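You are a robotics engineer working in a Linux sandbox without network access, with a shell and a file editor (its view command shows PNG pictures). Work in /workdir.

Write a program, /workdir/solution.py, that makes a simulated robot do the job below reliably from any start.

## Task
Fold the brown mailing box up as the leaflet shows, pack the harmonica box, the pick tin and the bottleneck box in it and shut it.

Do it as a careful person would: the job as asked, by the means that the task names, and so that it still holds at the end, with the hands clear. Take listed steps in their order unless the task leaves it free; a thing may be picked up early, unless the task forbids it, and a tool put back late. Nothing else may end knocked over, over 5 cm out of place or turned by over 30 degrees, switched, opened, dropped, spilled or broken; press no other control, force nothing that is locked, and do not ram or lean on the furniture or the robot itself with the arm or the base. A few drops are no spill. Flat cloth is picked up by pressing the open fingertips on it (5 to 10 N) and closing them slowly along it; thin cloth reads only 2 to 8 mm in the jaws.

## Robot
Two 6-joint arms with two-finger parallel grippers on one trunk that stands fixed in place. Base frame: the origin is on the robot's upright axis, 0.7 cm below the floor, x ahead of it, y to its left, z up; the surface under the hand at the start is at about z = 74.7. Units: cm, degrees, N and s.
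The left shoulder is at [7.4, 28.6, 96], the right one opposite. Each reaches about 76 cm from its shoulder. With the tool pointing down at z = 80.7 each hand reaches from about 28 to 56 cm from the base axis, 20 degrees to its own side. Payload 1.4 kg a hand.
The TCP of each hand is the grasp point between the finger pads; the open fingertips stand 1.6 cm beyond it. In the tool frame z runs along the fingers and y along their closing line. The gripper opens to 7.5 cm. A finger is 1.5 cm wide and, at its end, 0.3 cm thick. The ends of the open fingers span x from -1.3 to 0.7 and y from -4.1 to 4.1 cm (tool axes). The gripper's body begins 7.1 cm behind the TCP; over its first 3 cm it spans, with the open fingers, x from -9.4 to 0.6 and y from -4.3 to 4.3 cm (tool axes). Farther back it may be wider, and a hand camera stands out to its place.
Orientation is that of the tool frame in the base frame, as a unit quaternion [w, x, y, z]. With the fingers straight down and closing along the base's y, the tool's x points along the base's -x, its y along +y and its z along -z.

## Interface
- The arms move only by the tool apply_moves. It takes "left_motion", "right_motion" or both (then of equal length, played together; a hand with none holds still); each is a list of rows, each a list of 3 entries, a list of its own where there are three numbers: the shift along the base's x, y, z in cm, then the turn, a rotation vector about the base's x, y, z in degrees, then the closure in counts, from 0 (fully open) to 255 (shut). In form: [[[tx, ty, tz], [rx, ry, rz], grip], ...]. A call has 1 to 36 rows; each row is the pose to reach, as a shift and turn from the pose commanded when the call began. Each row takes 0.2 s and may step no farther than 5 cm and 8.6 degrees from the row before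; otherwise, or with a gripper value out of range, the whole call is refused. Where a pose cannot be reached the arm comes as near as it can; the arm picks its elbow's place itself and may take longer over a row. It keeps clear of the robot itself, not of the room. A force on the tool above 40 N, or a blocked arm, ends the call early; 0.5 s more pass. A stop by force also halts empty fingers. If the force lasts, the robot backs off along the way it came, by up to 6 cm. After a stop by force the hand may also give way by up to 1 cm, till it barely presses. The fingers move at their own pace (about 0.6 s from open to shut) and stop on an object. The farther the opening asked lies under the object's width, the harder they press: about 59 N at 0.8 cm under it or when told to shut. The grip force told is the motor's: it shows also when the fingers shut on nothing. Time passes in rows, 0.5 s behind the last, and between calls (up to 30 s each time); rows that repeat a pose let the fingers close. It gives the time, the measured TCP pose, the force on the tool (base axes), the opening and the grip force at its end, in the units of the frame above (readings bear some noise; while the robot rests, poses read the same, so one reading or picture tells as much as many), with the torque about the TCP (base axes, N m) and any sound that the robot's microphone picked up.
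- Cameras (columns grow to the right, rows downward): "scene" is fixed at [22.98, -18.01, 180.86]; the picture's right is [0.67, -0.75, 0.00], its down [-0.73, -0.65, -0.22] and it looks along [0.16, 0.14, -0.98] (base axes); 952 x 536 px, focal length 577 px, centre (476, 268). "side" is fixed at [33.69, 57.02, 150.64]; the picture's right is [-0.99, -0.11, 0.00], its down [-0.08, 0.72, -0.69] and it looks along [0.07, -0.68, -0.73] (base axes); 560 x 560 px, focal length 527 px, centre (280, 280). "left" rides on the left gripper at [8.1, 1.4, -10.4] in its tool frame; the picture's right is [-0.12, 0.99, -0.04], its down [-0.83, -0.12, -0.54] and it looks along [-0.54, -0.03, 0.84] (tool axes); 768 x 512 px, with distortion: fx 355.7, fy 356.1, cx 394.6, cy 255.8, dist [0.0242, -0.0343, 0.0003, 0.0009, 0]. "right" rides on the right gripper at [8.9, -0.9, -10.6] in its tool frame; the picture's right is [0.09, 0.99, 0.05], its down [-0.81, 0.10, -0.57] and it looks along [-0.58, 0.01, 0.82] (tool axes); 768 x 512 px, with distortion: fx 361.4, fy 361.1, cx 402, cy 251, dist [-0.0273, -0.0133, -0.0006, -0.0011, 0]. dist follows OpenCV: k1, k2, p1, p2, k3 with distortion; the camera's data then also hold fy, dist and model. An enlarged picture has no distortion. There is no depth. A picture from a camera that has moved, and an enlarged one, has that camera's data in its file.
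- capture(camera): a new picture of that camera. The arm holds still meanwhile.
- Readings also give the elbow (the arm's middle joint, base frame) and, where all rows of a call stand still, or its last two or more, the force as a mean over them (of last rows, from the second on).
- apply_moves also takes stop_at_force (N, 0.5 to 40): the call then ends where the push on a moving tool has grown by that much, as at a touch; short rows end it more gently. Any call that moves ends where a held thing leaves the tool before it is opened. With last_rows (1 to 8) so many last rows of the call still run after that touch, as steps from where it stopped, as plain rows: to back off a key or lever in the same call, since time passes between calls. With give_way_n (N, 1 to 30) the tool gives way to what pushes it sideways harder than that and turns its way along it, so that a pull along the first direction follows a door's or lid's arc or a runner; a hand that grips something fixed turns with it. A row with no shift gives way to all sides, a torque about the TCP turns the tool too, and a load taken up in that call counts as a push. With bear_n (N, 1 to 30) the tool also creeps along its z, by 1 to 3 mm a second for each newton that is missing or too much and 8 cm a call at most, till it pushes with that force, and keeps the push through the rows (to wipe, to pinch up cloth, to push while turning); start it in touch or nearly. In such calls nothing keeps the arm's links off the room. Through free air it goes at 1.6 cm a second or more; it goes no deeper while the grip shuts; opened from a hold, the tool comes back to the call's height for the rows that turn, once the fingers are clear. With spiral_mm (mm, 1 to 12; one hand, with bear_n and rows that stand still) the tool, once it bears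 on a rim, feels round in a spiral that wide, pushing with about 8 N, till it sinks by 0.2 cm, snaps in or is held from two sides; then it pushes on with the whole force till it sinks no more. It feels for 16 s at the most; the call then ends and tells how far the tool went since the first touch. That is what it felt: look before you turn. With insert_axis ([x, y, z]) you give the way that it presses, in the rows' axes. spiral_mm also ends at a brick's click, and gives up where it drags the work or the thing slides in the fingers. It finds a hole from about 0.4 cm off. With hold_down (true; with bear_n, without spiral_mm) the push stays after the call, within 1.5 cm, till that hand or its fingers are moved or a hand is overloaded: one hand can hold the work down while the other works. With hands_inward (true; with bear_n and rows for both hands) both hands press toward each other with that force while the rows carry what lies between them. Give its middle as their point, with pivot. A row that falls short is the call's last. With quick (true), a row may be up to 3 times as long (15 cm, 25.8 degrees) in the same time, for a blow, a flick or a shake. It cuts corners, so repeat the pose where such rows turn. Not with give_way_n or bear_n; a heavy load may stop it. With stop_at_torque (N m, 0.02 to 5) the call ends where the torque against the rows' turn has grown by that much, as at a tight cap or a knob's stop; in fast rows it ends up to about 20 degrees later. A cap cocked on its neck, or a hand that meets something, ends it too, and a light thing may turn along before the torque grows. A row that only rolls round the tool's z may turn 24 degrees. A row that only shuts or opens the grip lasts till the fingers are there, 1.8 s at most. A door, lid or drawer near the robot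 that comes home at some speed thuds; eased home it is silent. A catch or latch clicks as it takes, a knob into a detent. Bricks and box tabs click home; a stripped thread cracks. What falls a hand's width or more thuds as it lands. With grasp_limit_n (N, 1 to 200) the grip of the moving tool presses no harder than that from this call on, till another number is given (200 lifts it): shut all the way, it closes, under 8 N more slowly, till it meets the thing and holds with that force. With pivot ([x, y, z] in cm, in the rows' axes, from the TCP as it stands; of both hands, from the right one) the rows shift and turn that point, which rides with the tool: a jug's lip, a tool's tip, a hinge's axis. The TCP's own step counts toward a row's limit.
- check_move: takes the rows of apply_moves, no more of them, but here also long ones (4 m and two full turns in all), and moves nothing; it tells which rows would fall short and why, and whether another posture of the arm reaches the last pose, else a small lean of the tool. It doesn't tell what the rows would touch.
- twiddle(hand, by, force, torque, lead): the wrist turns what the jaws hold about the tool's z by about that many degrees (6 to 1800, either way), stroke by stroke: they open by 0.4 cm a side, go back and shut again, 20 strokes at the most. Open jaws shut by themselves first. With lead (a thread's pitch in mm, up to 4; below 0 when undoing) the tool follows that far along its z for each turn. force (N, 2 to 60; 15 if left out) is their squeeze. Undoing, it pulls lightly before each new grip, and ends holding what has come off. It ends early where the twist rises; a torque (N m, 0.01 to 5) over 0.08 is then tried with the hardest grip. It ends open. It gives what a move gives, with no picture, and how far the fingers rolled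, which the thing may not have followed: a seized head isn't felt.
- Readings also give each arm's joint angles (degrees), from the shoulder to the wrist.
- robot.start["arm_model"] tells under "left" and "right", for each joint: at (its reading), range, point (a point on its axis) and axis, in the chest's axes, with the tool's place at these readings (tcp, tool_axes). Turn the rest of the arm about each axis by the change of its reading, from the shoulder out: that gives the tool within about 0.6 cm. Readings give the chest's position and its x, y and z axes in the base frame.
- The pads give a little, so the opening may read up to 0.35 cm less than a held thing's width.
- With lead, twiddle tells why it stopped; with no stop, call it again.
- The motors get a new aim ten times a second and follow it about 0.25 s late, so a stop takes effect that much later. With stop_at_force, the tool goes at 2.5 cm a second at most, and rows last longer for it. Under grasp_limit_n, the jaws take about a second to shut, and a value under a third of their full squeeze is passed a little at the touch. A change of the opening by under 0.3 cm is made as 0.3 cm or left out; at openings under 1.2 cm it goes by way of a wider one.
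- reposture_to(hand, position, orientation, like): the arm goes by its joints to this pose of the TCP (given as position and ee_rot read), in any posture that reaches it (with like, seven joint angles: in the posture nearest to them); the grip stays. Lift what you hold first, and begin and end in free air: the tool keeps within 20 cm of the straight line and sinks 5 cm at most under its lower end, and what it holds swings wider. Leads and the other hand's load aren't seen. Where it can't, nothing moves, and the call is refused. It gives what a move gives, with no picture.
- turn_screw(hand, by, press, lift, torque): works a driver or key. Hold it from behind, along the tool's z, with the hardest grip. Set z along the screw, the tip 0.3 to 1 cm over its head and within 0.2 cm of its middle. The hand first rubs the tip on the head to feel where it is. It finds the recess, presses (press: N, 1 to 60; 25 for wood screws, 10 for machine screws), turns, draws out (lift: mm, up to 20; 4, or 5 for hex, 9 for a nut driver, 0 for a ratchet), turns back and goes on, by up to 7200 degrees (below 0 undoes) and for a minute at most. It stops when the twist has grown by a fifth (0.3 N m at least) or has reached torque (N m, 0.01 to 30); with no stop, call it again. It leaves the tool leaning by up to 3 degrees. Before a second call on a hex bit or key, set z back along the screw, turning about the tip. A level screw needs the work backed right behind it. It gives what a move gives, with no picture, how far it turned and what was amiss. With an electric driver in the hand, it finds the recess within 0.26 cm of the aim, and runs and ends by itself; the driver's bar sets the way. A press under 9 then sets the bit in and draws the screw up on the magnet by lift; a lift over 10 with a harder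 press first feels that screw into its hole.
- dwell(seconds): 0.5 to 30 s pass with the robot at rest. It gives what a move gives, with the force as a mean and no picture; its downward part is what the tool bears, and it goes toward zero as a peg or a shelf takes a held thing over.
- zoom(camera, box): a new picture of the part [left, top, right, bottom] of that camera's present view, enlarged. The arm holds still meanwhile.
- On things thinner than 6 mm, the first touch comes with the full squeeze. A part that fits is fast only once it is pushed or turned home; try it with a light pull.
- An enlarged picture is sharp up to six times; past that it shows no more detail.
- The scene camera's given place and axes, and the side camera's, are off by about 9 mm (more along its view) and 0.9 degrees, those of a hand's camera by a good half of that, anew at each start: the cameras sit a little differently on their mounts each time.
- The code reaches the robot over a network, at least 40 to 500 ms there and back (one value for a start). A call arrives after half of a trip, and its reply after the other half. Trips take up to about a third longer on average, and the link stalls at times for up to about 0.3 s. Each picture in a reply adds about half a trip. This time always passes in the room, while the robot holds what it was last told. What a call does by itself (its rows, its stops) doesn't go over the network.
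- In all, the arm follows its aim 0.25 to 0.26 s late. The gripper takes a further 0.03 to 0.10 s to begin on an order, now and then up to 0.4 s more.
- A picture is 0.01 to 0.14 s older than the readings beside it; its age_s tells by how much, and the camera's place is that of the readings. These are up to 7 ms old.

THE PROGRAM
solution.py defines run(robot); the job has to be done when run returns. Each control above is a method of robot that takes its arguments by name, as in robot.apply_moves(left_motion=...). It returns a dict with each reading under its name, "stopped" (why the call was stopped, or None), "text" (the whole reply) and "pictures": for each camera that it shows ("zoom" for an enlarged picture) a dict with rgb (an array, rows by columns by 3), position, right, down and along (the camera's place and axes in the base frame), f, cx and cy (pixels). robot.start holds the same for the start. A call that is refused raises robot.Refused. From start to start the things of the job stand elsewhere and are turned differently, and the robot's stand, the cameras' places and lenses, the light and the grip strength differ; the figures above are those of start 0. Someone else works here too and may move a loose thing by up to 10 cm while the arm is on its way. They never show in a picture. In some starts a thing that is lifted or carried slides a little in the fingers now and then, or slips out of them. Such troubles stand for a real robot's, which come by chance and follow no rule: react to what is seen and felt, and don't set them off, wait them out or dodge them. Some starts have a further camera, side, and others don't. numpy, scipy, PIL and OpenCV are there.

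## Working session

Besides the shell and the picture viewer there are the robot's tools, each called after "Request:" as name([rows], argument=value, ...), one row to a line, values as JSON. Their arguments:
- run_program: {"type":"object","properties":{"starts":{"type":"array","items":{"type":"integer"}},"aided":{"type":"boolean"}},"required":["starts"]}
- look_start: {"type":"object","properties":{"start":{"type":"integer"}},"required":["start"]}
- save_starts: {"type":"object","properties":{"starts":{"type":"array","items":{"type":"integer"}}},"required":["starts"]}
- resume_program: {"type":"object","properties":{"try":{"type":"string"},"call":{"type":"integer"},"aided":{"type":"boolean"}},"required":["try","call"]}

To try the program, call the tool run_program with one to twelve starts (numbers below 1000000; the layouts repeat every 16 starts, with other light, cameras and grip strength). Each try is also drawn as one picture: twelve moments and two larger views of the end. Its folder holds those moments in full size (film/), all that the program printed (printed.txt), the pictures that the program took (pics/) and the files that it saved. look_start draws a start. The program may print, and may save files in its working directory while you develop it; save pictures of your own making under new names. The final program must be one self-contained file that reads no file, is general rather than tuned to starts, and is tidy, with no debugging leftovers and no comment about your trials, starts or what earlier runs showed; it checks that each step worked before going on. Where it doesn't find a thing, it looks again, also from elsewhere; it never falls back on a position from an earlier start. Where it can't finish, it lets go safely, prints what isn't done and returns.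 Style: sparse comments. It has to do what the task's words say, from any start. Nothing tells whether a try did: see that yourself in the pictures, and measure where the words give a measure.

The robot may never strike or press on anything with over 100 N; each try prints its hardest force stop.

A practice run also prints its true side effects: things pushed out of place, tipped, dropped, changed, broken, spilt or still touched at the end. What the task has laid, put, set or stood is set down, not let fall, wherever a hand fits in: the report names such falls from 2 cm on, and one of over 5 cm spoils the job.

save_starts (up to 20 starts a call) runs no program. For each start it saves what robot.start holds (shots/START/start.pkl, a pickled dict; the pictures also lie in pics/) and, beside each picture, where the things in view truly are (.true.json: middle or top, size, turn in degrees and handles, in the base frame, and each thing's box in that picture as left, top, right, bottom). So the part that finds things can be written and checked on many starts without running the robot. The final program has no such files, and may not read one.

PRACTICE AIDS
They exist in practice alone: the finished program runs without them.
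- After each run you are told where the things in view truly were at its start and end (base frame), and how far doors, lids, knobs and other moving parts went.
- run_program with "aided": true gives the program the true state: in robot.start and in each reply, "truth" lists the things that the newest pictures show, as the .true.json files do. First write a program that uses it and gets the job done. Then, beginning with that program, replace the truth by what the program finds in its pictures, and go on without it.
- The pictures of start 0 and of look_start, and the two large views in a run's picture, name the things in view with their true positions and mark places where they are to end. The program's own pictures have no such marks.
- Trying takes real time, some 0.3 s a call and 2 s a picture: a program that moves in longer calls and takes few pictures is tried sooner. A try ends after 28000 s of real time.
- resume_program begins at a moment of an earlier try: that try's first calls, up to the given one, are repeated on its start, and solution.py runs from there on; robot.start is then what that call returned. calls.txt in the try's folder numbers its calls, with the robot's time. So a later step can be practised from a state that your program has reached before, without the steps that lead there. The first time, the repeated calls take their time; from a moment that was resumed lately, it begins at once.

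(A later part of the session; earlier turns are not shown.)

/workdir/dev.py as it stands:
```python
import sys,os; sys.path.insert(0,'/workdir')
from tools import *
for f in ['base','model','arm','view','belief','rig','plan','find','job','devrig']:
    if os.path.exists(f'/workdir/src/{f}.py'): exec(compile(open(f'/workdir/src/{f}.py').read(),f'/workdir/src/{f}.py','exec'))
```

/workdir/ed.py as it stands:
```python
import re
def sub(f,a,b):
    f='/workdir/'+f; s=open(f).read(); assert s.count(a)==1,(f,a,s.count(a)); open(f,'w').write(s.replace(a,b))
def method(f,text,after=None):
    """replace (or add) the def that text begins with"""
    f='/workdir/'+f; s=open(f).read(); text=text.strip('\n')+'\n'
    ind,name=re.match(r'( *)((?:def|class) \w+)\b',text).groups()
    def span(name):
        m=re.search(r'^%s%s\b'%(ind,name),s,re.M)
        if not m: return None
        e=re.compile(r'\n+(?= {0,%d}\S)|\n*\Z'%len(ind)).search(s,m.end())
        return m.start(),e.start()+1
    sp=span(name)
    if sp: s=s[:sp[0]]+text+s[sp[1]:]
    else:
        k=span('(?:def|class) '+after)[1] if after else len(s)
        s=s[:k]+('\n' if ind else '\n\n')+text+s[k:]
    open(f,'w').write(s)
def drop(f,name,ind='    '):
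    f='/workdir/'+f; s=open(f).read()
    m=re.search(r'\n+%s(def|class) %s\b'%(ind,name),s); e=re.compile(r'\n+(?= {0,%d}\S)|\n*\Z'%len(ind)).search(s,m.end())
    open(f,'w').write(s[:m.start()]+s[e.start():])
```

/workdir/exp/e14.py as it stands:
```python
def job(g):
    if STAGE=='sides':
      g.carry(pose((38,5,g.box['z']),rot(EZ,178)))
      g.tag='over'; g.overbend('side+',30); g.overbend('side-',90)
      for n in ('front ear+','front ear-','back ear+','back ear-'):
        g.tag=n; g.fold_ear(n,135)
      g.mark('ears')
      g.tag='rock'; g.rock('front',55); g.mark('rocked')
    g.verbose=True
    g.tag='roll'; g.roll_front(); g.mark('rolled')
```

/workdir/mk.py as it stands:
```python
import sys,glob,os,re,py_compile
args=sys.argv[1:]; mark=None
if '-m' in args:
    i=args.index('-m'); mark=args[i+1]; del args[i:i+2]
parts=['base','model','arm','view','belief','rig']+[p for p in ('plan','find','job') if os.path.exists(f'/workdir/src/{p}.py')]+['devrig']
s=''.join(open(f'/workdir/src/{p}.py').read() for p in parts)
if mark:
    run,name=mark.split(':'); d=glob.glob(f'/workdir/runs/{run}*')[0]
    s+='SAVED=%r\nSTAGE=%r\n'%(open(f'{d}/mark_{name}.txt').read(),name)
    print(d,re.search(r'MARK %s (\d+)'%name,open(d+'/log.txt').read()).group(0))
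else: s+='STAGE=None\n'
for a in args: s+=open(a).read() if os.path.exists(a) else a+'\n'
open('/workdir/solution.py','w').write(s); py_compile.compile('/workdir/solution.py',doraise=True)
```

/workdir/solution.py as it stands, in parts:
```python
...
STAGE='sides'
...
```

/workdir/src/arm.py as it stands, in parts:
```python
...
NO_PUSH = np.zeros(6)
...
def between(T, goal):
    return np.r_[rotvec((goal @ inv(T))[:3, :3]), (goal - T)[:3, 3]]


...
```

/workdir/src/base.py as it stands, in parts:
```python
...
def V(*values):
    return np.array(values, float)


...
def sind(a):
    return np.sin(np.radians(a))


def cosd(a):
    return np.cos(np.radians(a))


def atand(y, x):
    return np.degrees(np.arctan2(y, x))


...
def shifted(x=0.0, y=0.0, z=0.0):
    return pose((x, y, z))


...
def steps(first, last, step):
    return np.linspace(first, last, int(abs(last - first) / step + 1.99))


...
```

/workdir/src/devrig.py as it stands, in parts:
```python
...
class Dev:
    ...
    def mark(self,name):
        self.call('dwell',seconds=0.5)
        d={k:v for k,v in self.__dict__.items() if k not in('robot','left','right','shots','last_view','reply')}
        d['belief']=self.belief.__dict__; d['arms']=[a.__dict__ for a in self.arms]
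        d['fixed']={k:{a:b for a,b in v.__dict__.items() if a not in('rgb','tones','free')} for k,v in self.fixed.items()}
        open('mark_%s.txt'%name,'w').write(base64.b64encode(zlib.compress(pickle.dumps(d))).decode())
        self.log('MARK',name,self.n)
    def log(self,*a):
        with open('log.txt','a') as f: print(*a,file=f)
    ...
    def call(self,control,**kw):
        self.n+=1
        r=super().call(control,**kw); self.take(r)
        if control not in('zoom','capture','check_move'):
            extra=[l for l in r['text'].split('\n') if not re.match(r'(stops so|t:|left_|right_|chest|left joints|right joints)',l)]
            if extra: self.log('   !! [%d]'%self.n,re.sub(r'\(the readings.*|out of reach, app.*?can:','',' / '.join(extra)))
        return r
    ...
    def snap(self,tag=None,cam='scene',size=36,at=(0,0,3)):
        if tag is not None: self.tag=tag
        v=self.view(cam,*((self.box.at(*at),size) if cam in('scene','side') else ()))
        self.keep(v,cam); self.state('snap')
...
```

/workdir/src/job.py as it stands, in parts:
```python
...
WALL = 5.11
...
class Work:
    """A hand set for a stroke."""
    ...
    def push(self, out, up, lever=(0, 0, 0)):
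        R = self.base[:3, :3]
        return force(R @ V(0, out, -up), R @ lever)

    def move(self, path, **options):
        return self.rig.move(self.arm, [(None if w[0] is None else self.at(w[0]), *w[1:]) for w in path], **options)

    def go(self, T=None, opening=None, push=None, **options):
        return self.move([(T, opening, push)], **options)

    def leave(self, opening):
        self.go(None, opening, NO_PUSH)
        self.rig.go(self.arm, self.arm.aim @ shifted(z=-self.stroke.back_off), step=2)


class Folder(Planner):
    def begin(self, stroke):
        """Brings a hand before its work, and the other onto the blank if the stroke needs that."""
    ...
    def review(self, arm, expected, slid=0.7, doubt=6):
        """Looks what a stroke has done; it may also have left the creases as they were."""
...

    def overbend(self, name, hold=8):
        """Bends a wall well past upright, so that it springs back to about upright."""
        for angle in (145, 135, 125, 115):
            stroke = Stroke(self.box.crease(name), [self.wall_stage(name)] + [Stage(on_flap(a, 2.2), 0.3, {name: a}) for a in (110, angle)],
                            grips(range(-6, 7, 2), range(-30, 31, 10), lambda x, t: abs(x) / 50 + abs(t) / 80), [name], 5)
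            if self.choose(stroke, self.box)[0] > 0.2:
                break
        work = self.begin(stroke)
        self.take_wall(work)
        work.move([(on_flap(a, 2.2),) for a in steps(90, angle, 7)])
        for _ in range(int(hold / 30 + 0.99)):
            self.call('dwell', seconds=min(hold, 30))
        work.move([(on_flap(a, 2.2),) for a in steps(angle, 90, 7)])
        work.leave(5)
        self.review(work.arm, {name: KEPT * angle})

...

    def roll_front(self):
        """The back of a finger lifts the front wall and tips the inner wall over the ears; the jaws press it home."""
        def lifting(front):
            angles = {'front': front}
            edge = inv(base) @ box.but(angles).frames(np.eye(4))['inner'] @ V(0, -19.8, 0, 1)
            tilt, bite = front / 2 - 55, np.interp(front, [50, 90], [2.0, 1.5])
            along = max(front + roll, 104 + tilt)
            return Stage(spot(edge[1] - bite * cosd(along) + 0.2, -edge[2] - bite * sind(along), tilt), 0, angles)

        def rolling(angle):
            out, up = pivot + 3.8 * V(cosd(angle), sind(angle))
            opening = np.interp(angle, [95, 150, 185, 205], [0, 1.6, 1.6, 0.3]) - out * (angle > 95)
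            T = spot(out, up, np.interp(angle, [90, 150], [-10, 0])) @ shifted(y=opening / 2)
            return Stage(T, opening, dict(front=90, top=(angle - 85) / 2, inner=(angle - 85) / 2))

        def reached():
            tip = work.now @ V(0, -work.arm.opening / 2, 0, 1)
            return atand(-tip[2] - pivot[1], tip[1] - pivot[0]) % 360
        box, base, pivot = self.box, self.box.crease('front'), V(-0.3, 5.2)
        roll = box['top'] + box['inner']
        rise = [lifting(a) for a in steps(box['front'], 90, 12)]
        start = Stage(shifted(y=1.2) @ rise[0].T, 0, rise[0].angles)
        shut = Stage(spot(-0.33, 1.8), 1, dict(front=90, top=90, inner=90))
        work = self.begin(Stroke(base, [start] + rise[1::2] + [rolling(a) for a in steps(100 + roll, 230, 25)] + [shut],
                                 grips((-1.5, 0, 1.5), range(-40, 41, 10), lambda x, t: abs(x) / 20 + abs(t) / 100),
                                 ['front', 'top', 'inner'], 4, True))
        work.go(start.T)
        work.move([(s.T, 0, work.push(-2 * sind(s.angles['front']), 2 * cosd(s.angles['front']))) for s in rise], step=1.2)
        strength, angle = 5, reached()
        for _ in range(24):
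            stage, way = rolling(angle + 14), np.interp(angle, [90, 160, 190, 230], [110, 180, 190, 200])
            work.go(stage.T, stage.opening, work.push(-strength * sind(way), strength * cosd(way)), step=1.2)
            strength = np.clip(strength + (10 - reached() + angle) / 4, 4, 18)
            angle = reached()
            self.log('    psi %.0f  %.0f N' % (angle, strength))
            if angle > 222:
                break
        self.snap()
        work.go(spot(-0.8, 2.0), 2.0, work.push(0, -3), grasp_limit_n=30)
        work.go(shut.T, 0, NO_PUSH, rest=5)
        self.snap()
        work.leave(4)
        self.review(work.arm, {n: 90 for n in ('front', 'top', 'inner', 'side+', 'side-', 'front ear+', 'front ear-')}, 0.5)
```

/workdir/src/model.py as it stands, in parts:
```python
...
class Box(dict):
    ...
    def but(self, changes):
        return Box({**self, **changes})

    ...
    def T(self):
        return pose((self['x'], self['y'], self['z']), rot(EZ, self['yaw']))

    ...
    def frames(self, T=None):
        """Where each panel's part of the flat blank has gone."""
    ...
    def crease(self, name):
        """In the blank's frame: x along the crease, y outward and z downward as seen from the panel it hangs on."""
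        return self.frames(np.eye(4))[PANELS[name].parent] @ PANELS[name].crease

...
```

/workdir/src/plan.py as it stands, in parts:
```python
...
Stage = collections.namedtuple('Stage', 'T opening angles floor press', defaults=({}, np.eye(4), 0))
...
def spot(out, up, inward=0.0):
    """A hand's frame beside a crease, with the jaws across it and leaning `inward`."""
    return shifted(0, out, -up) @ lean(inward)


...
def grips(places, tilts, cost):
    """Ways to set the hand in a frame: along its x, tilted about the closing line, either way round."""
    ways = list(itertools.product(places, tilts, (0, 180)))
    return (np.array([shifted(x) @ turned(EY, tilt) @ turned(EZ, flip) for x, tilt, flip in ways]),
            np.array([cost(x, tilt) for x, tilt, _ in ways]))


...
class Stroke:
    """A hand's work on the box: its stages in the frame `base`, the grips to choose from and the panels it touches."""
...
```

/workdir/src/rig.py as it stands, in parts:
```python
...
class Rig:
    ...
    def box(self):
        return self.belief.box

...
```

```bash
cd /workdir && ./lg | cut -c1-200
```

```text
runs/042_start7
  choose 0.53 left x0 t0  0.0s
  choose 1.00 left x3 t0  0.0s
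  choose 1.00 left x3 t0  0.0s
  regain [-0.32  0.26  0.42 -0.1   0.21 -1.49] [ 0.25  0.18  0.09 -0.07 -0.01 -0.31] 1.1999999999999886
[127] carry R sup: box 38.0 4.8 178 (-0.2 +0.1 +0.0 -0) S-=86(81) S+=79 FE-=-7 BE-=-7 
  choose 0.44 right x6 t-30  0.0s
  choose 0.44 right x6 t-30  0.0s
  regain [-0.03 -0.01 -0.16  0.33 -0.08  0.07] [-0.03  0.05  0.19  0.11  0.09  0.07] 1.0999999999999943
[142] over R sup: box 38.0 4.8 178 (-0.1 +0.0 +0.0 -0) S-=85(82) S+=83(79) FE-=-7? FE+=-1 BE-=-7 BE+=-1 W-=1 W+=1 
  choose 1.00 left x4 t0  0.0s
  choose 1.00 left x4 t0  0.0s
[158] over R sup: box 37.9 4.8 178 (-0.1 +0.0 +0.0 -0) S-=86(82) S+=83(79) FE-=-7 FE+=-1 BE-=-7 BE+=-1 W-=1? W+=1? 
  choose 1.00 left x1 t-75 (array([-4.5, 24. ]), array([ 0.,  0., -1.])) 0.2s
[172] front ear+ R sup: box 37.9 4.8 178 (-0.1 +0.0 +0.0 -0) S-=86? S+=79 FE-=-7? FE+=77 BE-=-7 BE+=-1? W-=1 W+=1 
  choose 1.00 left x-1 t75 (array([-4.5, 24. ]), array([ 0.,  0., -1.])) 0.1s
[185] front ear- R sup: box 37.9 4.8 178 (-0.1 -0.0 +0.0 -0) S-=83 S+=79? FE-=77 FE+=77 BE-=-7 BE+=-1? W-=1 W+=1? 
  choose 0.67 left x-1 t90 (array([-4.5, 24. ]), array([ 0.24, -0.24, -0.94])) 0.1s
[201] back ear+ R sup: box 37.9 4.8 178 (-0.1 +0.0 +0.0 -0) S-=83 S+=79 FE-=77 FE+=77 BE-=-7 BE+=77(81) W-=1 W+=1 
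  choose 1.00 right x1 t-75 (array([  4.5, -17.5]), array([ 0.,  0., -1.])) 0.2s
[218] back ear- R sup: box 37.9 4.8 178 (-0.1 -0.0 +0.0 -0) S-=82 S+=79? FE-=77 FE+=77 BE-=77 BE+=77 W-=1 W+=1? 
MARK ears 219
  choose 1.00 left x-7 t-18  0.0s
  choose 1.00 left x7 t9  0.0s
  choose 1.00 left x-7 t-18  0.0s
   [234] left 0.47
[234] rock R sup: box 38.0 5.1 178 (-0.1 -0.0 +0.0 -0) S-=80 S+=83(79) FE-=78 FE+=78 BE-=77 BE+=77 F=24 T=1 W-=1? W+=1 
MARK rocked 235
  choose 1.00 left x2 t0 (array([-4.5, 24. ]), array([ 0.,  0., -1.])) 0.3s
[238] roll :   | L[1.5 -22.2 5.4] F[-0 0 1] w0.0
[241] roll :   | L[1.3 -19.6 2.6] F[0 -0 1] w0.0
[242] roll : TILT3 FE-=88 FE+=88 F=82 T=7 I=6 B=3 | L[1.6 -9.3 9.6] F[2 -3 0] w0.0
[243] roll : TILT3 S+=79 FE-=100 FE+=100 F=92 T=12 I=9 | L[1.6 -7.8 9.3] F[2 -3 1] w1.0
    psi 110  4 N
[244] roll :  FE-=108 FE+=108 F=94 T=16 I=13 | L[1.6 -8.7 8.2] F[3 -5 2] w3.2
    psi 121  4 N
[245] roll :  FE-=109 FE+=109 T=23 I=14 | L[1.6 -8.7 8.0] F[5 -6 4] w4.1
    psi 130  4 N
[246] roll :  FE-=110 FE+=110 T=32 | L[1.6 -8.5 7.6] F[1 -3 3] w4.7
    psi 139  4 N
[247] roll :  T=45 | L[1.6 -8.4 7.1] F[1 -2 4] w5.3
    psi 151  4 N
[248] roll :  FE-=108 FE+=108 T=51 | L[1.6 -8.3 6.7] F[2 -2 5] w5.6
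    psi 158  5 N
[249] roll :  FE-=108 FE+=108 T=53 I=14 | L[1.6 -8.3 6.6] F[2 -1 7] w5.6
    psi 160  7 N
[250] roll :  S+=81 FE-=109 FE+=110 T=58 I=15 | L[1.5 -8.2 6.2] F[-0 -1 7] w5.6
    psi 167  8 N
[251] roll :  S+=82 I=18 | L[1.5 -8.2 6.0] F[1 0 9] w5.6
    psi 169  10 N
[252] roll :  T=57 I=24 | L[1.5 -8.2 5.8] F[-1 -0 12] w5.6
    psi 173  11 N
[253] roll :  S-=83 S+=83 T=54 I=34 | L[1.5 -8.2 5.5] F[-3 0 15] w5.6
    psi 178  12 N
[254] roll :  S-=85 S+=85 FE-=108 FE+=109 F=92 T=57 I=36 | L[1.5 -8.0 5.2] F[0 -0 14] w5.2
    psi 182  14 N
[255] roll :  S-=86 S+=86 T=56 I=40 | L[1.5 -7.9 5.1] F[0 -1 14] w4.9
    psi 184  16 N
[256] roll :  S-=86 S+=86 FE-=107 FE+=108 T=54 I=47 | L[1.5 -7.9 4.9] F[0 0 18] w4.6
    psi 188  17 N
[257] roll :  S-=90 S+=90 FE-=90 FE+=90 F=89 T=97 I=62 | L[2.3 -9.0 1.4] F[-1 1 3] w4.3
    psi 244  6 N
[258] roll snap:  S-=90 S+=90 FE-=90 FE+=90 BE-=77? BE+=77? F=89 T=97 I=62 W-=1 W+=1? | L[2.3 -9.0 1.4] F[-1 1 3] w4.3
[259] roll :  S-=89 S+=89 T=91 I=71 | L[2.2 -8.3 1.4] F[1 -1 -0] w2.2
[260] roll : TILT2 T=75 I=95 B=2 | L[2.1 -8.6 1.9] F[1 -0 0] w1.5
[261] roll snap: TILT2 S-=89 S+=89 FE-=90 FE+=90 BE-=77? BE+=77? F=89 T=75 I=96 B=2 W-=1 W+=1? | L[2.1 -8.6 1.9] F[1 -0 0] w1.5
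[262] roll :  F=87 T=72 I=78 | L[1.8 -8.6 2.0] F[1 0 1] w4.0
[263] roll :  S+=85 FE-=87 FE+=86 F=67 T=56 I=53 | L[1.8 -8.7 5.7] F[1 -1 -2] w4.0
   [266] left 0.37
[266] roll R sup: box 38.1 5.1 178 (-0.1 +0.1 +0.0 -1) S-=89?(86) S+=85 FE-=87(90) FE+=86(93) BE-=77? BE+=77? F=67 T=56(46) I=53(102) W-=1 W+=1 
  ADOPT ['top', 'inner', 'front ear+']
MARK rolled 267
```

```bash
cd /workdir && python3 tools.py -t roll -n 'n>255' -c 3 -H 420; sed -n 258,263p runs/042_start7/calls.txt | cut -c1-300; cat mv.py
```

```text
/workdir/runs/042_start7 5
258 620.0 s zoom
259 621.9 s apply_moves
260 624.1 s apply_moves
261 624.5 s zoom
262 626.0 s apply_moves
263 627.4 s apply_moves
from dev import *
run=lastrun() if len(sys.argv)<4 else glob.glob('runs/'+sys.argv[3]+'*')[0]
f=open(run+'/moves.pkl','rb'); M=[]
while True:
    try: M.append(pickle.load(f))
    except EOFError: break
for m in M:
    if int(sys.argv[1])<=m['n']<=int(sys.argv[2]):
        W=m['rows'][-1][0]; q=Posture(m['side'],m['read']).q
        print(m['n'],m['tag'],len(m['rows']),'w%.2f/%.1f'%(m['w'],m['rows'][-1][1]),m['read'][:3,3],'miss',(m['read']-W)[:3,3],np.round(rotvec((m['read']@inv(W))[:3,:3]),1),'F',np.round(m['Fm']),'q',np.round(q))
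```

View /workdir/tmp/v.png

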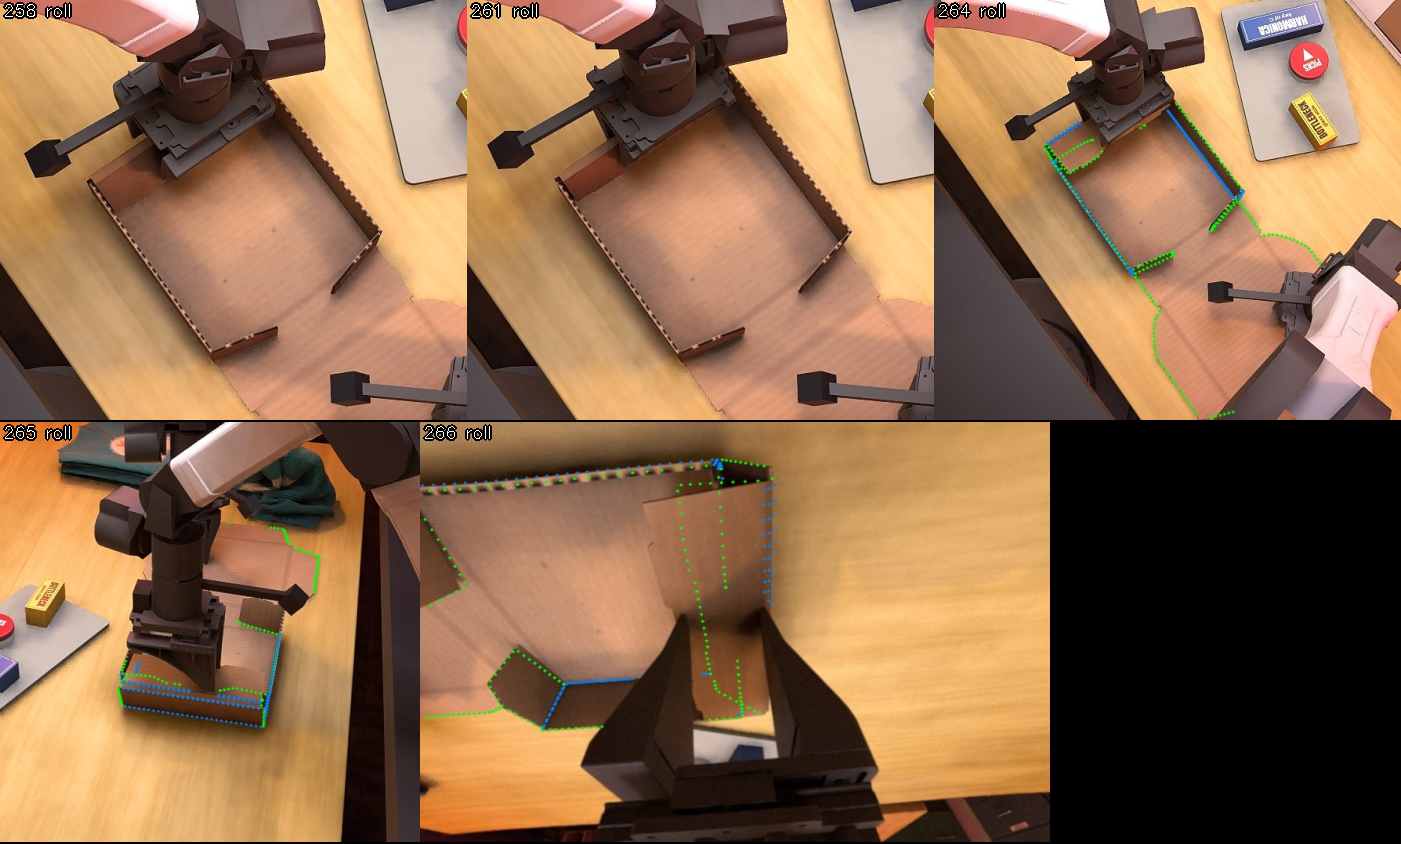

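```bash
cd /workdir && cat > exp/e15.py <<'EOF'
def job(g):
    g.verbose=True; g.tag='lock'; L=g.left
    base=g.box.crease('front')
    st=Stroke(base,[Stage(spot(0,2),1)],grips([0],[0],lambda x,t:0),['front'])
    grip=min(st.grips,key=lambda G:norm(between(g.box.T@base@G,L.aim)[:3]))
    w=Work(g,st,L,grip); pivot=V(-0.3,5.2)
    def rolling(angle):
        out, up = pivot + 3.8 * V(cosd(angle), sind(angle))
        opening = np.interp(angle, [95, 150, 185, 205], [0, 2.6, 2.6, 0.3]) - out * (angle > 95)
        return spot(out, up) @ shifted(y=opening / 2), opening
    if STAGE=='rolled':
        w.go(spot(0,8),6.4); w.go(spot(2,8)); w.go(spot(1,5.5))
        for a in (185,195,205,215,230): w.go(*rolling(a),w.push(0,-3),step=1)
        g.mark('pre')
    w.go(spot(-0.9,0.7),2.4,w.push(0,-2))
    for n in (15,30,45,200):
        w.go(spot(-0.4,0.7),0,rest=6,grasp_limit_n=n); g.log(n,g.reply['left_grip_force'])
    g.snap()
    w.go(None,3); g.snap()
EOF
python3 mk.py -m 042:rolled exp/common.py exp/e15.py
```

```text
/workdir/runs/042_start7 MARK rolled 267
```

Request:
resume_program(try="042_start7", call=267, aided=true)

```text
start 7: the program ran to its end; ended at 657 s after 17 calls; force stops 0; side effects: wj box inner is still touched; wj box lid is still touched; picture: runs/043_start7/film.png
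truly, at the start (base frame, cm): brown mailing box middle [36.7, 19.4, 73.7], turned 170.0 degrees; harmonica box middle [66.9, 11.5, 75.8], turned 157.0 degrees; brown mailing box inside top [36.7, 19.2, 73.9], turned 170.0 degrees; pick tin middle [66.4, 4.9, 75.6], turned 166.0 degrees; bottleneck box middle [61.2, -2.2, 76.0], turned 83.0 degrees; teal band t-shirt middle [32.4, -41.2, 76.7], its own corners (two of the hem, then the upper outer ends) [[24.5, -41.4, 73.7], [31.7, -40.8, 73.7], [37.0, -51.3, 73.7], [27.2, -33.4, 73.7]], the middle of its top edge [40.7, -43.8, 74.1], 20% lying open; brown mailing box right side middle [25.6, 21.2, 73.7], turned to 0.0 degrees (shut 90.0, open 0.0); brown mailing box front wall middle [38.7, 30.9, 73.7], turned to -0.0 degrees (shut 90.0, open 0.0); brown mailing box right front ear middle [27.6, 32.8, 73.7], turned to -0.0 degrees (shut 90.0, open 0.0); brown mailing box wall top middle [39.1, 33.8, 73.7], turned to -0.0 degrees (shut 90.0, open 0.0); brown mailing box inner wall middle [39.6, 36.6, 73.7], turned to 0.0 degrees (shut 90.0, open 0.0); brown mailing box back wall middle [34.7, 7.8, 73.7], turned to -0.0 degrees (shut 90.0, open 0.0); brown mailing box right back ear middle [23.7, 9.7, 73.7], turned to 0.0 degrees (shut 90.0, open 0.0); brown mailing box left side middle [47.8, 17.5, 73.7], turned to 0.0 degrees (shut 90.0, open 0.0); brown mailing box left front ear middle [49.7, 29.1, 73.7], turned to -0.0 degrees (shut 90.0, open 0.0); brown mailing box left back ear middle [45.8, 6.0, 73.7], turned to 0.0 degrees (shut 90.0, open 0.0)
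truly, at the end (base frame, cm): brown mailing box middle [37.9, 3.8, 73.7], turned 178.0 degrees; harmonica box middle [66.9, 11.5, 75.8], turned 157.0 degrees; brown mailing box inside top [37.9, 3.7, 73.9], turned 178.0 degrees; pick tin middle [66.4, 4.9, 75.6], turned 166.0 degrees; bottleneck box middle [61.2, -2.2, 76.0], turned 83.0 degrees; brown mailing box inner wall middle [38.4, 17.1, 76.8], turned to 53.4 degrees (shut 90.0, open 0.0); brown mailing box front wall middle [38.4, 15.5, 73.9], turned to 3.1 degrees (shut 90.0, open 0.0); brown mailing box wall top middle [38.5, 18.2, 74.3], turned to 64.2 degrees (shut 90.0, open 0.0); brown mailing box lid middle [37.1, -19.1, 73.7], turned to 0.3 degrees (shut 90.0, open 0.0); brown mailing box right front ear middle [32.2, 13.5, 76.6], turned to 77.0 degrees (shut 90.0, open 0.0); brown mailing box left lid wing middle [47.3, -19.8, 73.7], turned to 0.9 degrees (shut 90.0, open 0.0); brown mailing box left front ear middle [44.3, 13.0, 76.5], turned to 78.2 degrees (shut 90.0, open 0.0); brown mailing box lid flap middle [36.8, -29.8, 73.7], turned to 0.1 degrees (shut 90.0, open 0.0); brown mailing box back wall middle [37.5, -7.9, 73.7], turned to -0.4 degrees (shut 90.0, open 0.0); brown mailing box left back ear middle [43.7, -5.8, 76.5], turned to 77.1 degrees (shut 90.0, open 0.0); brown mailing box right lid wing middle [26.9, -19.1, 73.7], turned to 0.7 degrees (shut 90.0, open 0.0)
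truly, parts that move: brown mailing box right side turns from 90 (shut) to 0 (open) degrees: 0 at the start, 0 to 138.8 on the way, 84.5 at the end; brown mailing box front wall turns from 90 (shut) to 0 (open) degrees: -0 at the start, -0.3 to 93.8 on the way, 3.1 at the end; brown mailing box right front ear turns from 90 (shut) to 0 (open) degrees: -0 at the start, -6.3 to 133.7 on the way, 77 at the end; brown mailing box wall top turns from 90 (shut) to 0 (open) degrees: -0 at the start, -0.1 to 96.9 on the way, 64.2 at the end; brown mailing box inner wall turns from 90 (shut) to 0 (open) degrees: 0 at the start, 0 to 95.7 on the way, 53.4 at the end; brown mailing box back wall turns from 90 (shut) to 0 (open) degrees: -0 at the start, -2.6 to 2.9 on the way, -0.4 at the end; brown mailing box right back ear turns from 90 (shut) to 0 (open) degrees: 0 at the start, -6.4 to 134.2 on the way, 77.1 at the end; brown mailing box left side turns from 90 (shut) to 0 (open) degrees: 0 at the start, 0 to 142.3 on the way, 85.1 at the end
```

```bash
cd /workdir && ./lg | cut -c1-200
```

```text
runs/043_start7
[268] lock :  S+=83 FE-=84 FE+=82 F=53 T=53 I=50 | L[0.1 -9.0 8.1] F[1 -0 -0] w6.4
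[269] lock :   | L[0.1 -11.0 7.9] F[-3 1 0] w6.4
[270] lock :   | L[-0.2 -10.2 5.9] F[1 0 2] w6.4
[271] lock :  S-=86 | L[0.4 -8.7 4.6] F[1 -2 1] w6.7
[272] lock :  S+=82 FE+=83 F=58 | L[0.4 -9.0 4.2] F[2 -3 2] w5.4
[273] lock :  T=40 I=65 | L[0.3 -9.3 3.9] F[3 -6 5] w4.6
[274] lock :  FE+=82 F=56 I=67 | L[0.3 -9.5 3.8] F[0 -3 5] w4.6
[275] lock :  FE-=84 FE+=82 F=53 T=43 | L[0.3 -9.8 3.6] F[0 -3 8] w4.6
MARK pre 276
[277] lock :  S+=84 FE-=80 FE+=79 F=40 T=55 I=60 | L[0.4 -10.7 2.7] F[0 -5 9] w4.3
[278] lock :  FE-=80 F=38 T=57 | L[0.4 -10.9 2.5] F[-1 -3 10] w4.3
15 15.2
[279] lock :   | L[0.4 -10.9 2.5] F[2 -4 9] w4.2
30 29.5
[280] lock :   | L[0.4 -10.9 2.5] F[2 -4 9] w4.2
45 40.9
[281] lock :  FE-=78 FE+=77 F=0 T=60 I=40 | L[0.8 -12.7 1.6] F[1 -6 8] w0.2
200 52.4
[282] lock snap:  S-=85? S+=84? FE-=78 FE+=77 BE-=77 BE+=77? F=0 T=60 I=40 W-=1 W+=1 | L[0.8 -12.7 1.6] F[1 -6 8] w0.2
[283] lock :  F=3 T=64 I=53 | L[0.7 -11.1 1.4] F[3 -6 5] w3.0
[284] lock snap:  S-=85? S+=84? FE-=78 FE+=77 BE-=77 BE+=77? F=3 T=64 I=53 W-=1 W+=1 | L[0.7 -11.1 1.4] F[3 -6 5] w3.0
```

```bash
cd /workdir && cat > tmp/e.py <<'EOF'
from ed import *
sub('src/job.py','def overbend(self, name, hold=8):','def overbend(self, name):')
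sub('src/job.py',"        for _ in range(int(hold / 30 + 0.99)):\n            self.call('dwell', seconds=min(hold, 30))\n","        self.call('dwell', seconds=3)\n")
method('src/job.py','''    def roll_front(self):
        """The back of a finger lifts the front wall and tips the inner wall over the ears; the jaws press it home."""
        def lifting(front):
            edge = inv(base) @ box.but({'front': front}).frames(np.eye(4))['inner'] @ V(0, -19.8, 0, 1)
            tilt, bite = min((front + roll) / 2 - 55, 0), np.interp(front + roll, [50, 90], [2.0, 1.5])
            along = max(front + roll, 104 + tilt)
            return Stage(spot(edge[1] - bite * cosd(along) + 0.2, -edge[2] - bite * sind(along), tilt), 0, {'front': front})

        def corner(front):
            return V(WALL * cosd(front) - 0.3, WALL * sind(front) + 0.1)

        def rolling(angle, front=90):
            out, up = corner(front) + 3.8 * V(cosd(angle), sind(angle))
            opening = np.interp(angle, [95, 150, 185, 205], [0, 1.8, 1.8, 0.4]) - min(out, 0) * (angle > 95)
            T = spot(out, up, np.interp(angle, [90, 150], [-10, 0])) @ shifted(y=opening / 2)
            return Stage(T, opening, dict(front=front, top=(angle - 85) / 2, inner=(angle - 85) / 2))

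        def reached(front):
            tip = work.now @ V(0, -work.arm.opening / 2, 0, 1)
            return atand(*(V(tip[1], -tip[2]) - corner(front))[::-1]) % 360

        def roll_to(goal, front):
            strength, angle = 5, reached(front)
            for _ in range(16):
                if angle < goal:
                    stage, way = rolling(angle + 14, front), np.interp(angle, [90, 155, 190, 230], [110, 180, 185, 200])
                    work.go(stage.T, stage.opening, work.push(-strength * sind(way), strength * cosd(way)), step=1.2)
                    strength, angle = np.clip(strength + (10 - reached(front) + angle) / 4, 4, 20), reached(front)
                    self.log('    psi %.0f  %.0f N' % (angle, strength))
        box, base = self.box, self.box.crease('front')
        roll = box['top'] + box['inner']
        rise = [lifting(a) for a in steps(box['front'], 90 - roll / 20, 12)]
        start = Stage(shifted(y=1.2 * (roll < 50)) @ rise[0].T, 0, rise[0].angles)
        shut = Stage(spot(-0.33, 0.8), 1, dict(front=90, top=90, inner=90))
        work = self.begin(Stroke(base, [start] + rise[1::2] + [rolling(a) for a in steps(100 + roll, 230, 25)] + [shut],
                                 grips((-1.5, 0, 1.5), range(-40, 41, 10), lambda x, t: abs(x) / 20 + abs(t) / 100),
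                                 ['front', 'top', 'inner'], 4, True))
        work.go(start.T)
        work.move([(s.T, 0, work.push(-2 * sind(s.angles['front']), 2 * cosd(s.angles['front'] + roll))) for s in rise], step=1.2)
        if roll < 25:
            # Breaking the crease presses the ears inward; easing off lets them spring back under the wall's top.
            roll_to(160, 90)
            work.move([(None, None, NO_PUSH), rolling(135, 85)[:2], rolling(125, 75)[:2], rolling(145, 85)[:2]], step=0.7)
        roll_to(222, 86)
        self.mark('pre')
        work.go(spot(-0.9, 0.8), 2.4, work.push(0, -2))
        for n in (15,30,45,200):
            work.go(shut.T, 0, rest=6, grasp_limit_n=n); self.log(n,self.reply['left_grip_force'])
        self.snap()
        work.leave(4)
        self.review(work.arm, {n: 90 for n in ('front', 'top', 'inner', 'side+', 'side-', 'front ear+', 'front ear-')}, 0.5)
''')
EOF
PYTHONPATH=. python3 tmp/e.py; python3 mk.py -m 042:rocked exp/common.py exp/e14.py
```

```text
/workdir/runs/042_start7 MARK rocked 235
```

Request:
resume_program(try="042_start7", call=235, aided=true)

```text
start 7: the program ran to its end; ended at 646 s after 38 calls; force stops 0; side effects: wj box front is still touched; wj box inner is still touched; wj box lid is still touched; picture: runs/044_start7/film.png
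truly, at the start (base frame, cm): brown mailing box middle [36.7, 19.4, 73.7], turned 170.0 degrees; harmonica box middle [66.9, 11.5, 75.8], turned 157.0 degrees; brown mailing box inside top [36.7, 19.2, 73.9], turned 170.0 degrees; pick tin middle [66.4, 4.9, 75.6], turned 166.0 degrees; bottleneck box middle [61.2, -2.2, 76.0], turned 83.0 degrees; teal band t-shirt middle [32.4, -41.2, 76.7], its own corners (two of the hem, then the upper outer ends) [[24.5, -41.4, 73.7], [31.7, -40.8, 73.7], [37.0, -51.3, 73.7], [27.2, -33.4, 73.7]], the middle of its top edge [40.7, -43.8, 74.1], 20% lying open; brown mailing box right side middle [25.6, 21.2, 73.7], turned to 0.0 degrees (shut 90.0, open 0.0); brown mailing box front wall middle [38.7, 30.9, 73.7], turned to -0.0 degrees (shut 90.0, open 0.0); brown mailing box right front ear middle [27.6, 32.8, 73.7], turned to -0.0 degrees (shut 90.0, open 0.0); brown mailing box wall top middle [39.1, 33.8, 73.7], turned to -0.0 degrees (shut 90.0, open 0.0); brown mailing box inner wall middle [39.6, 36.6, 73.7], turned to 0.0 degrees (shut 90.0, open 0.0); brown mailing box back wall middle [34.7, 7.8, 73.7], turned to -0.0 degrees (shut 90.0, open 0.0); brown mailing box right back ear middle [23.7, 9.7, 73.7], turned to 0.0 degrees (shut 90.0, open 0.0); brown mailing box left side middle [47.8, 17.5, 73.7], turned to 0.0 degrees (shut 90.0, open 0.0); brown mailing box left front ear middle [49.7, 29.1, 73.7], turned to -0.0 degrees (shut 90.0, open 0.0); brown mailing box left back ear middle [45.8, 6.0, 73.7], turned to 0.0 degrees (shut 90.0, open 0.0)
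truly, at the end (base frame, cm): brown mailing box middle [38.0, 5.1, 73.8], turned 178.0 degrees; harmonica box middle [66.9, 11.5, 75.8], turned 157.0 degrees; brown mailing box inside top [38.0, 4.9, 74.0], turned 178.0 degrees; pick tin middle [66.4, 4.9, 75.6], turned 166.0 degrees; bottleneck box middle [61.2, -2.2, 76.0], turned 83.0 degrees; brown mailing box inner wall middle [38.3, 12.3, 78.7], turned to 84.9 degrees (shut 90.0, open 0.0); brown mailing box wall top middle [38.3, 14.8, 79.3], turned to 34.3 degrees (shut 90.0, open 0.0); brown mailing box front wall middle [38.3, 14.6, 76.5], turned to 80.8 degrees (shut 90.0, open 0.0); brown mailing box lid middle [37.2, -17.8, 73.7], turned to 0.0 degrees (shut 90.0, open 0.0); brown mailing box right front ear middle [32.4, 14.1, 76.7], turned to 88.5 degrees (shut 90.0, open 0.0); brown mailing box left lid wing middle [47.4, -18.5, 73.7], turned to 0.9 degrees (shut 90.0, open 0.0); brown mailing box left front ear middle [44.2, 13.7, 76.6], turned to 88.6 degrees (shut 90.0, open 0.0); brown mailing box lid flap middle [36.8, -28.6, 73.7], turned to 0.1 degrees (shut 90.0, open 0.0); brown mailing box right side middle [29.2, 5.4, 76.4], turned to 86.1 degrees (shut 90.0, open 0.0); brown mailing box back wall middle [37.6, -6.7, 73.7], turned to 0.7 degrees (shut 90.0, open 0.0); brown mailing box left side middle [46.8, 4.7, 76.4], turned to 86.9 degrees (shut 90.0, open 0.0)
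truly, parts that move: brown mailing box right side turns from 90 (shut) to 0 (open) degrees: 0 at the start, 0 to 138.8 on the way, 86.1 at the end; brown mailing box front wall turns from 90 (shut) to 0 (open) degrees: -0 at the start, -0.3 to 94 on the way, 80.8 at the end; brown mailing box right front ear turns from 90 (shut) to 0 (open) degrees: -0 at the start, -6.3 to 133.7 on the way, 88.5 at the end; brown mailing box wall top turns from 90 (shut) to 0 (open) degrees: -0 at the start, -0.1 to 58.7 on the way, 34.3 at the end; brown mailing box inner wall turns from 90 (shut) to 0 (open) degrees: 0 at the start, 0 to 121.3 on the way, 84.9 at the end; brown mailing box back wall turns from 90 (shut) to 0 (open) degrees: -0 at the start, -2.6 to 3.3 on the way, 0.7 at the end; brown mailing box right back ear turns from 90 (shut) to 0 (open) degrees: 0 at the start, -6.4 to 134.2 on the way, 77.1 at the end; brown mailing box left side turns from 90 (shut) to 0 (open) degrees: 0 at the start, 0 to 142.3 on the way, 86.9 at the end
```

```bash
cd /workdir && ./lg | cut -c1-200
```

```text
runs/044_start7
  choose 1.00 left x0 t-20 (array([-4.5, 24. ]), array([ 0.,  0., -1.])) 0.3s
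[238] roll :   | L[1.3 -22.1 5.2] F[1 -0 0] w0.0
   [239] left 0.46
[241] roll :   | L[-0.2 -19.5 2.7] F[-0 -1 1] w0.0
[242] roll : TILT3 FE-=88 FE+=88 F=83 T=7 I=6 B=3 | L[-0.1 -9.3 9.7] F[2 -2 0] w0.0
[243] roll : TILT3 S+=79 FE-=102 FE+=102 F=92 T=12 I=9 B=3 | L[-0.1 -7.8 9.5] F[1 -5 1] w1.0
    psi 110  4 N
[244] roll :  FE-=109 FE+=109 F=94 T=17 I=12 | L[-0.1 -8.8 8.3] F[1 -5 2] w3.4
    psi 120  4 N
[245] roll :  FE-=110 FE+=110 T=24 I=13 | L[-0.1 -8.8 8.1] F[1 -4 4] w4.2
    psi 128  4 N
[246] roll :  FE-=111 FE+=111 T=34 I=13 | L[-0.1 -8.7 7.7] F[1 -4 5] w4.8
    psi 137  5 N
[247] roll :  FE-=110 FE+=109 T=45 | L[-0.1 -8.5 7.3] F[0 -2 3] w5.4
    psi 148  5 N
[248] roll :  S-=79 FE-=108 FE+=108 T=52 I=13 | L[-0.1 -8.4 6.9] F[0 -1 4] w5.6
    psi 155  5 N
[249] roll :  S-=80 S+=80 FE-=110 FE+=110 T=57 I=14 | L[-0.1 -8.4 6.6] F[1 -1 6] w5.6
    psi 160  6 N
[250] roll :  FE-=97 FE+=97 F=91 T=40 I=5 | L[-0.1 -9.0 7.8] F[0 -2 3] w4.6
[251] roll :  FE-=99 FE+=99 T=48 I=10 | L[-0.1 -8.6 7.3] F[2 -6 4] w5.0
    psi 148  4 N
[252] roll :  I=16 | L[-0.1 -8.6 7.1] F[2 -3 8] w5.3
    psi 152  6 N
[253] roll :  S-=81 I=23 | L[-0.1 -8.5 6.8] F[-0 -1 9] w5.3
    psi 157  7 N
[254] roll :  FE-=98 FE+=98 T=45 I=38 | L[-0.1 -8.5 6.2] F[0 -1 6] w5.6
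    psi 166  7 N
[255] roll :  FE-=98 T=44 I=48 | L[-0.1 -8.5 5.7] F[-1 -1 10] w5.6
    psi 174  8 N
[256] roll :  S-=82 S+=82 FE-=97 FE+=97 T=42 I=57 | L[-0.1 -8.4 5.4] F[-0 -2 9] w5.3
    psi 179  9 N
[257] roll :  S-=83 S+=84 FE-=94 FE+=94 I=73 | L[-0.1 -8.4 4.7] F[-0 -0 8] w4.9
    psi 191  9 N
[258] roll :  S-=84 S+=84 FE-=89 FE+=89 F=88 T=45 I=86 | L[-0.0 -7.8 3.7] F[-0 0 7] w3.8
    psi 207  7 N
[259] roll :  S-=85 S+=85 I=92 | L[-0.1 -7.9 3.3] F[-0 1 6] w3.2
    psi 216  7 N
[260] roll :  S-=86 S+=86 T=48 I=100 | L[-0.1 -8.1 2.8] F[-0 1 6] w2.7
    psi 226  7 N
MARK pre 261
[262] roll :  S-=88 S+=88 F=90 T=53 I=119 | L[0.1 -8.4 1.4] F[3 -2 5] w1.5
[263] roll :  T=57 I=121 | L[-0.0 -8.8 1.1] F[0 0 2] w1.0
15 8.6
[264] roll :  T=58 | L[-0.0 -8.8 1.0] F[1 -0 1] w0.8
30 28.0
[265] roll :   | L[-0.0 -8.8 1.0] F[0 0 2] w0.8
45 40.0
[266] roll :   | L[-0.0 -8.8 1.0] F[-0 1 1] w0.8
200 40.3
[267] roll snap:  S-=88 S+=88 FE-=90 FE+=90 BE-=77? BE+=77? F=90 T=59 I=121 W-=1 W+=1? | L[-0.0 -8.8 1.0] F[-0 1 1] w0.8
[268] roll :  FE-=89 FE+=89 F=88 T=47 I=104 | L[-0.1 -8.3 1.1] F[1 1 0] w4.0
[269] roll : TILT1 S+=86 FE-=89 FE+=88 F=81 T=34 I=86 B=1 | L[0.6 -8.0 4.9] F[-3 1 -1] w4.0
[272] roll R sup: box 38.0 5.1 178 TILT1 (-0.2 -0.1 -0.1 -0) S-=87 S+=86 FE-=89(80) FE+=88 BE-=77? BE+=77? F=81 T=34(23) I=85(94) B=1 W-=1 W+=1? 
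  ADOPT ['top', 'inner', 'front ear-']
MARK rolled 273
```

```bash
cd /workdir && cat > tmp/e.py <<'EOF'
from ed import *
sub('src/job.py','''        def rolling(angle, front=90):
            out, up = corner(front) + 3.8 * V(cosd(angle), sind(angle))
            opening = np.interp(angle, [95, 150, 185, 205], [0, 1.8, 1.8, 0.4]) - min(out, 0) * (angle > 95)
''','''        def rolling(angle, front=90, astride=False):
            out, up = corner(front) + 3.8 * V(cosd(angle), sind(angle))
            opening = np.interp(angle, [185, 205], [1.8, 0.4]) - out if astride else np.interp(angle, [95, 130], [0, 2.8])
''')
sub('src/job.py','def roll_to(goal, front):','def roll_to(goal, front, astride=False):')
sub('src/job.py','rolling(angle + 14, front),','rolling(angle + 14, front, astride),')
sub('src/job.py','[rolling(a) for a in','[rolling(a, 90, a > 170) for a in')
sub('src/job.py','''        roll_to(222, 86)
''','''        roll_to(168, 87)
        # Both fingertips press the top flat, or the inner wall would end too high for its tabs to reach the slots.
        work.go(*rolling(178, 89)[:2], work.push(0, -24), rest=3)
        work.move([(rolling(172, 89).T, None, NO_PUSH), rolling(165, 89)[:2], rolling(165, 89, True)[:2]], step=0.5)
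        roll_to(222, 87, True)
''')
EOF
PYTHONPATH=. python3 tmp/e.py; python3 mk.py -m 042:rocked exp/common.py exp/e14.py
```

```text
/workdir/runs/042_start7 MARK rocked 235
```

Request:
resume_program(try="042_start7", call=235, aided=true)

```text
start 7: the program ran to its end; ended at 652 s after 42 calls; force stops 0; side effects: wj box front is still touched; wj box inner is still touched; wj box lid is still touched; picture: runs/045_start7/film.png
truly, at the start (base frame, cm): brown mailing box middle [36.7, 19.4, 73.7], turned 170.0 degrees; harmonica box middle [66.9, 11.5, 75.8], turned 157.0 degrees; brown mailing box inside top [36.7, 19.2, 73.9], turned 170.0 degrees; pick tin middle [66.4, 4.9, 75.6], turned 166.0 degrees; bottleneck box middle [61.2, -2.2, 76.0], turned 83.0 degrees; teal band t-shirt middle [32.4, -41.2, 76.7], its own corners (two of the hem, then the upper outer ends) [[24.5, -41.4, 73.7], [31.7, -40.8, 73.7], [37.0, -51.3, 73.7], [27.2, -33.4, 73.7]], the middle of its top edge [40.7, -43.8, 74.1], 20% lying open; brown mailing box right side middle [25.6, 21.2, 73.7], turned to 0.0 degrees (shut 90.0, open 0.0); brown mailing box front wall middle [38.7, 30.9, 73.7], turned to -0.0 degrees (shut 90.0, open 0.0); brown mailing box right front ear middle [27.6, 32.8, 73.7], turned to -0.0 degrees (shut 90.0, open 0.0); brown mailing box wall top middle [39.1, 33.8, 73.7], turned to -0.0 degrees (shut 90.0, open 0.0); brown mailing box inner wall middle [39.6, 36.6, 73.7], turned to 0.0 degrees (shut 90.0, open 0.0); brown mailing box back wall middle [34.7, 7.8, 73.7], turned to -0.0 degrees (shut 90.0, open 0.0); brown mailing box right back ear middle [23.7, 9.7, 73.7], turned to 0.0 degrees (shut 90.0, open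 0.0); brown mailing box left side middle [47.8, 17.5, 73.7], turned to 0.0 degrees (shut 90.0, open 0.0); brown mailing box left front ear middle [49.7, 29.1, 73.7], turned to -0.0 degrees (shut 90.0, open 0.0); brown mailing box left back ear middle [45.8, 6.0, 73.7], turned to 0.0 degrees (shut 90.0, open 0.0)
truly, at the end (base frame, cm): brown mailing box middle [38.0, 5.1, 73.7], turned 178.0 degrees; harmonica box middle [66.9, 11.5, 75.8], turned 157.0 degrees; brown mailing box inside top [38.0, 4.9, 73.9], turned 178.0 degrees; pick tin middle [66.4, 4.9, 75.6], turned 166.0 degrees; bottleneck box middle [61.2, -2.2, 76.0], turned 83.0 degrees; brown mailing box inner wall middle [38.3, 12.6, 78.6], turned to 80.6 degrees (shut 90.0, open 0.0); brown mailing box wall top middle [38.4, 15.1, 79.0], turned to 37.7 degrees (shut 90.0, open 0.0); brown mailing box front wall middle [38.4, 14.8, 76.2], turned to 78.1 degrees (shut 90.0, open 0.0); brown mailing box lid middle [37.2, -17.8, 73.7], turned to 0.0 degrees (shut 90.0, open 0.0); brown mailing box right front ear middle [32.5, 14.2, 76.4], turned to 88.3 degrees (shut 90.0, open 0.0); brown mailing box left lid wing middle [47.4, -18.5, 73.7], turned to 0.9 degrees (shut 90.0, open 0.0); brown mailing box left front ear middle [44.2, 13.8, 76.4], turned to 88.3 degrees (shut 90.0, open 0.0); brown mailing box lid flap middle [36.8, -28.6, 73.7], turned to 0.1 degrees (shut 90.0, open 0.0); brown mailing box right side middle [29.2, 5.4, 76.3], turned to 86.8 degrees (shut 90.0, open 0.0); brown mailing box back wall middle [37.6, -6.7, 73.7], turned to -0.0 degrees (shut 90.0, open 0.0); brown mailing box left side middle [46.8, 4.7, 76.3], turned to 86.8 degrees (shut 90.0, open 0.0)
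truly, parts that move: brown mailing box right side turns from 90 (shut) to 0 (open) degrees: 0 at the start, 0 to 88.1 on the way, 86.8 at the end; brown mailing box front wall turns from 90 (shut) to 0 (open) degrees: -0 at the start, -0 to 93.8 on the way, 78.1 at the end; brown mailing box right front ear turns from 90 (shut) to 0 (open) degrees: -0 at the start, -0 to 110.7 on the way, 88.3 at the end; brown mailing box wall top turns from 90 (shut) to 0 (open) degrees: -0 at the start, -0 to 63.4 on the way, 37.7 at the end; brown mailing box inner wall turns from 90 (shut) to 0 (open) degrees: 0 at the start, 0 to 116.5 on the way, 80.6 at the end; brown mailing box back wall turns from 90 (shut) to 0 (open) degrees: -0 at the start, -0 to 3.2 on the way, -0 at the end; brown mailing box right back ear turns from 90 (shut) to 0 (open) degrees: 0 at the start, 0 to 77.1 on the way, 77.1 at the end; brown mailing box left side turns from 90 (shut) to 0 (open) degrees: 0 at the start, 0 to 88.1 on the way, 86.8 at the end
```

```bash
cd /workdir && ./lg | cut -c1-200 | grep -v psi | tail -n +11
```

```text
[247] roll :  T=44 | L[-0.1 -7.3 7.3] F[2 -3 3] w2.8
[248] roll :  FE-=108 FE+=108 T=52 | L[-0.1 -7.1 6.8] F[2 -3 6] w2.8
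[249] roll :  S-=80 S+=80 FE-=110 FE+=110 T=55 I=14 | L[-0.1 -7.1 6.6] F[4 -4 8] w2.8
[250] roll :  S-=81 S+=80 FE-=111 FE+=111 T=58 I=15 | L[-0.1 -7.0 6.4] F[2 -3 8] w2.8
[251] roll :  FE-=96 FE+=96 F=91 T=41 I=6 | L[-0.1 -8.1 7.8] F[-3 -0 1] w2.8
[252] roll :  FE-=99 FE+=99 T=49 I=10 | L[0.0 -7.5 7.2] F[1 -3 2] w2.8
[253] roll :  I=15 | L[0.0 -7.4 7.0] F[0 -1 7] w2.8
[254] roll :  I=24 | L[0.0 -7.3 6.6] F[5 -3 8] w2.8
[255] roll :  FE-=98 T=48 I=36 | L[-0.0 -7.2 6.1] F[-1 -0 8] w2.8
[256] roll :  T=46 I=45 | L[-0.0 -7.2 5.7] F[2 -2 9] w2.8
[257] roll :  S-=83 S+=83 T=47 I=50 | L[0.2 -7.2 5.5] F[-1 -1 22] w2.9
[258] roll :  FE-=91 FE+=91 F=88 T=46 I=37 | L[-0.2 -7.9 6.5] F[-3 2 1] w5.7
[259] roll :  FE-=90 FE+=90 F=86 T=54 I=45 | L[-0.2 -8.0 5.5] F[-1 1 5] w5.7
[260] roll :  S-=84 S+=84 F=85 I=53 | L[-0.1 -7.7 4.9] F[0 0 4] w5.1
[261] roll :  S-=85 S+=85 FE-=89 FE+=89 F=86 T=57 I=59 | L[-0.1 -7.5 4.3] F[-1 -0 3] w4.3
[262] roll :  S-=86 S+=86 FE-=93 FE+=93 F=90 I=68 | L[-0.1 -7.6 3.8] F[-1 1 5] w3.7
[263] roll :  FE-=92 FE+=92 I=77 | L[-0.2 -7.7 3.3] F[-0 1 5] w3.4
[264] roll :  S-=87 S+=87 FE-=91 FE+=91 T=59 I=88 | L[-0.2 -8.0 2.7] F[0 1 3] w2.9
MARK pre 265
[266] roll :  S-=87 S+=87 F=90 T=60 I=100 | L[-0.2 -8.1 1.5] F[1 -0 5] w2.3
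[267] roll :  S-=88 S+=88 FE-=90 FE+=90 T=63 I=116 | L[-0.2 -8.8 1.2] F[-1 1 3] w0.9
15 17.7
[268] roll :   | L[-0.2 -8.8 1.2] F[-0 0 3] w0.8
30 35.9
[269] roll :   | L[-0.2 -8.7 1.2] F[-1 0 3] w0.8
45 39.7
[270] roll :   | L[-0.2 -8.8 1.2] F[-1 1 3] w0.8
200 39.8
[271] roll snap:  S-=88 S+=88 FE-=90 FE+=90 BE-=77? BE+=77? F=90 T=63 I=116 W-=1 W+=1? | L[-0.2 -8.8 1.2] F[-1 1 3] w0.8
[272] roll :  F=88 T=53 I=102 | L[-0.2 -8.5 1.2] F[-1 1 -2] w4.0
[273] roll :  S-=87 S+=87 FE-=88 FE+=88 F=78 T=38 I=81 | L[0.8 -8.3 4.9] F[-4 2 -2] w4.0
[276] roll R sup: box 38.0 5.1 178 (-0.1 -0.0 +0.0 -0) S-=87 S+=87 FE-=88(82) FE+=88 BE-=77? BE+=77? F=78 T=38 I=81 W-=1 W+=1? 
  ADOPT ['front ear-']
MARK rolled 277
```

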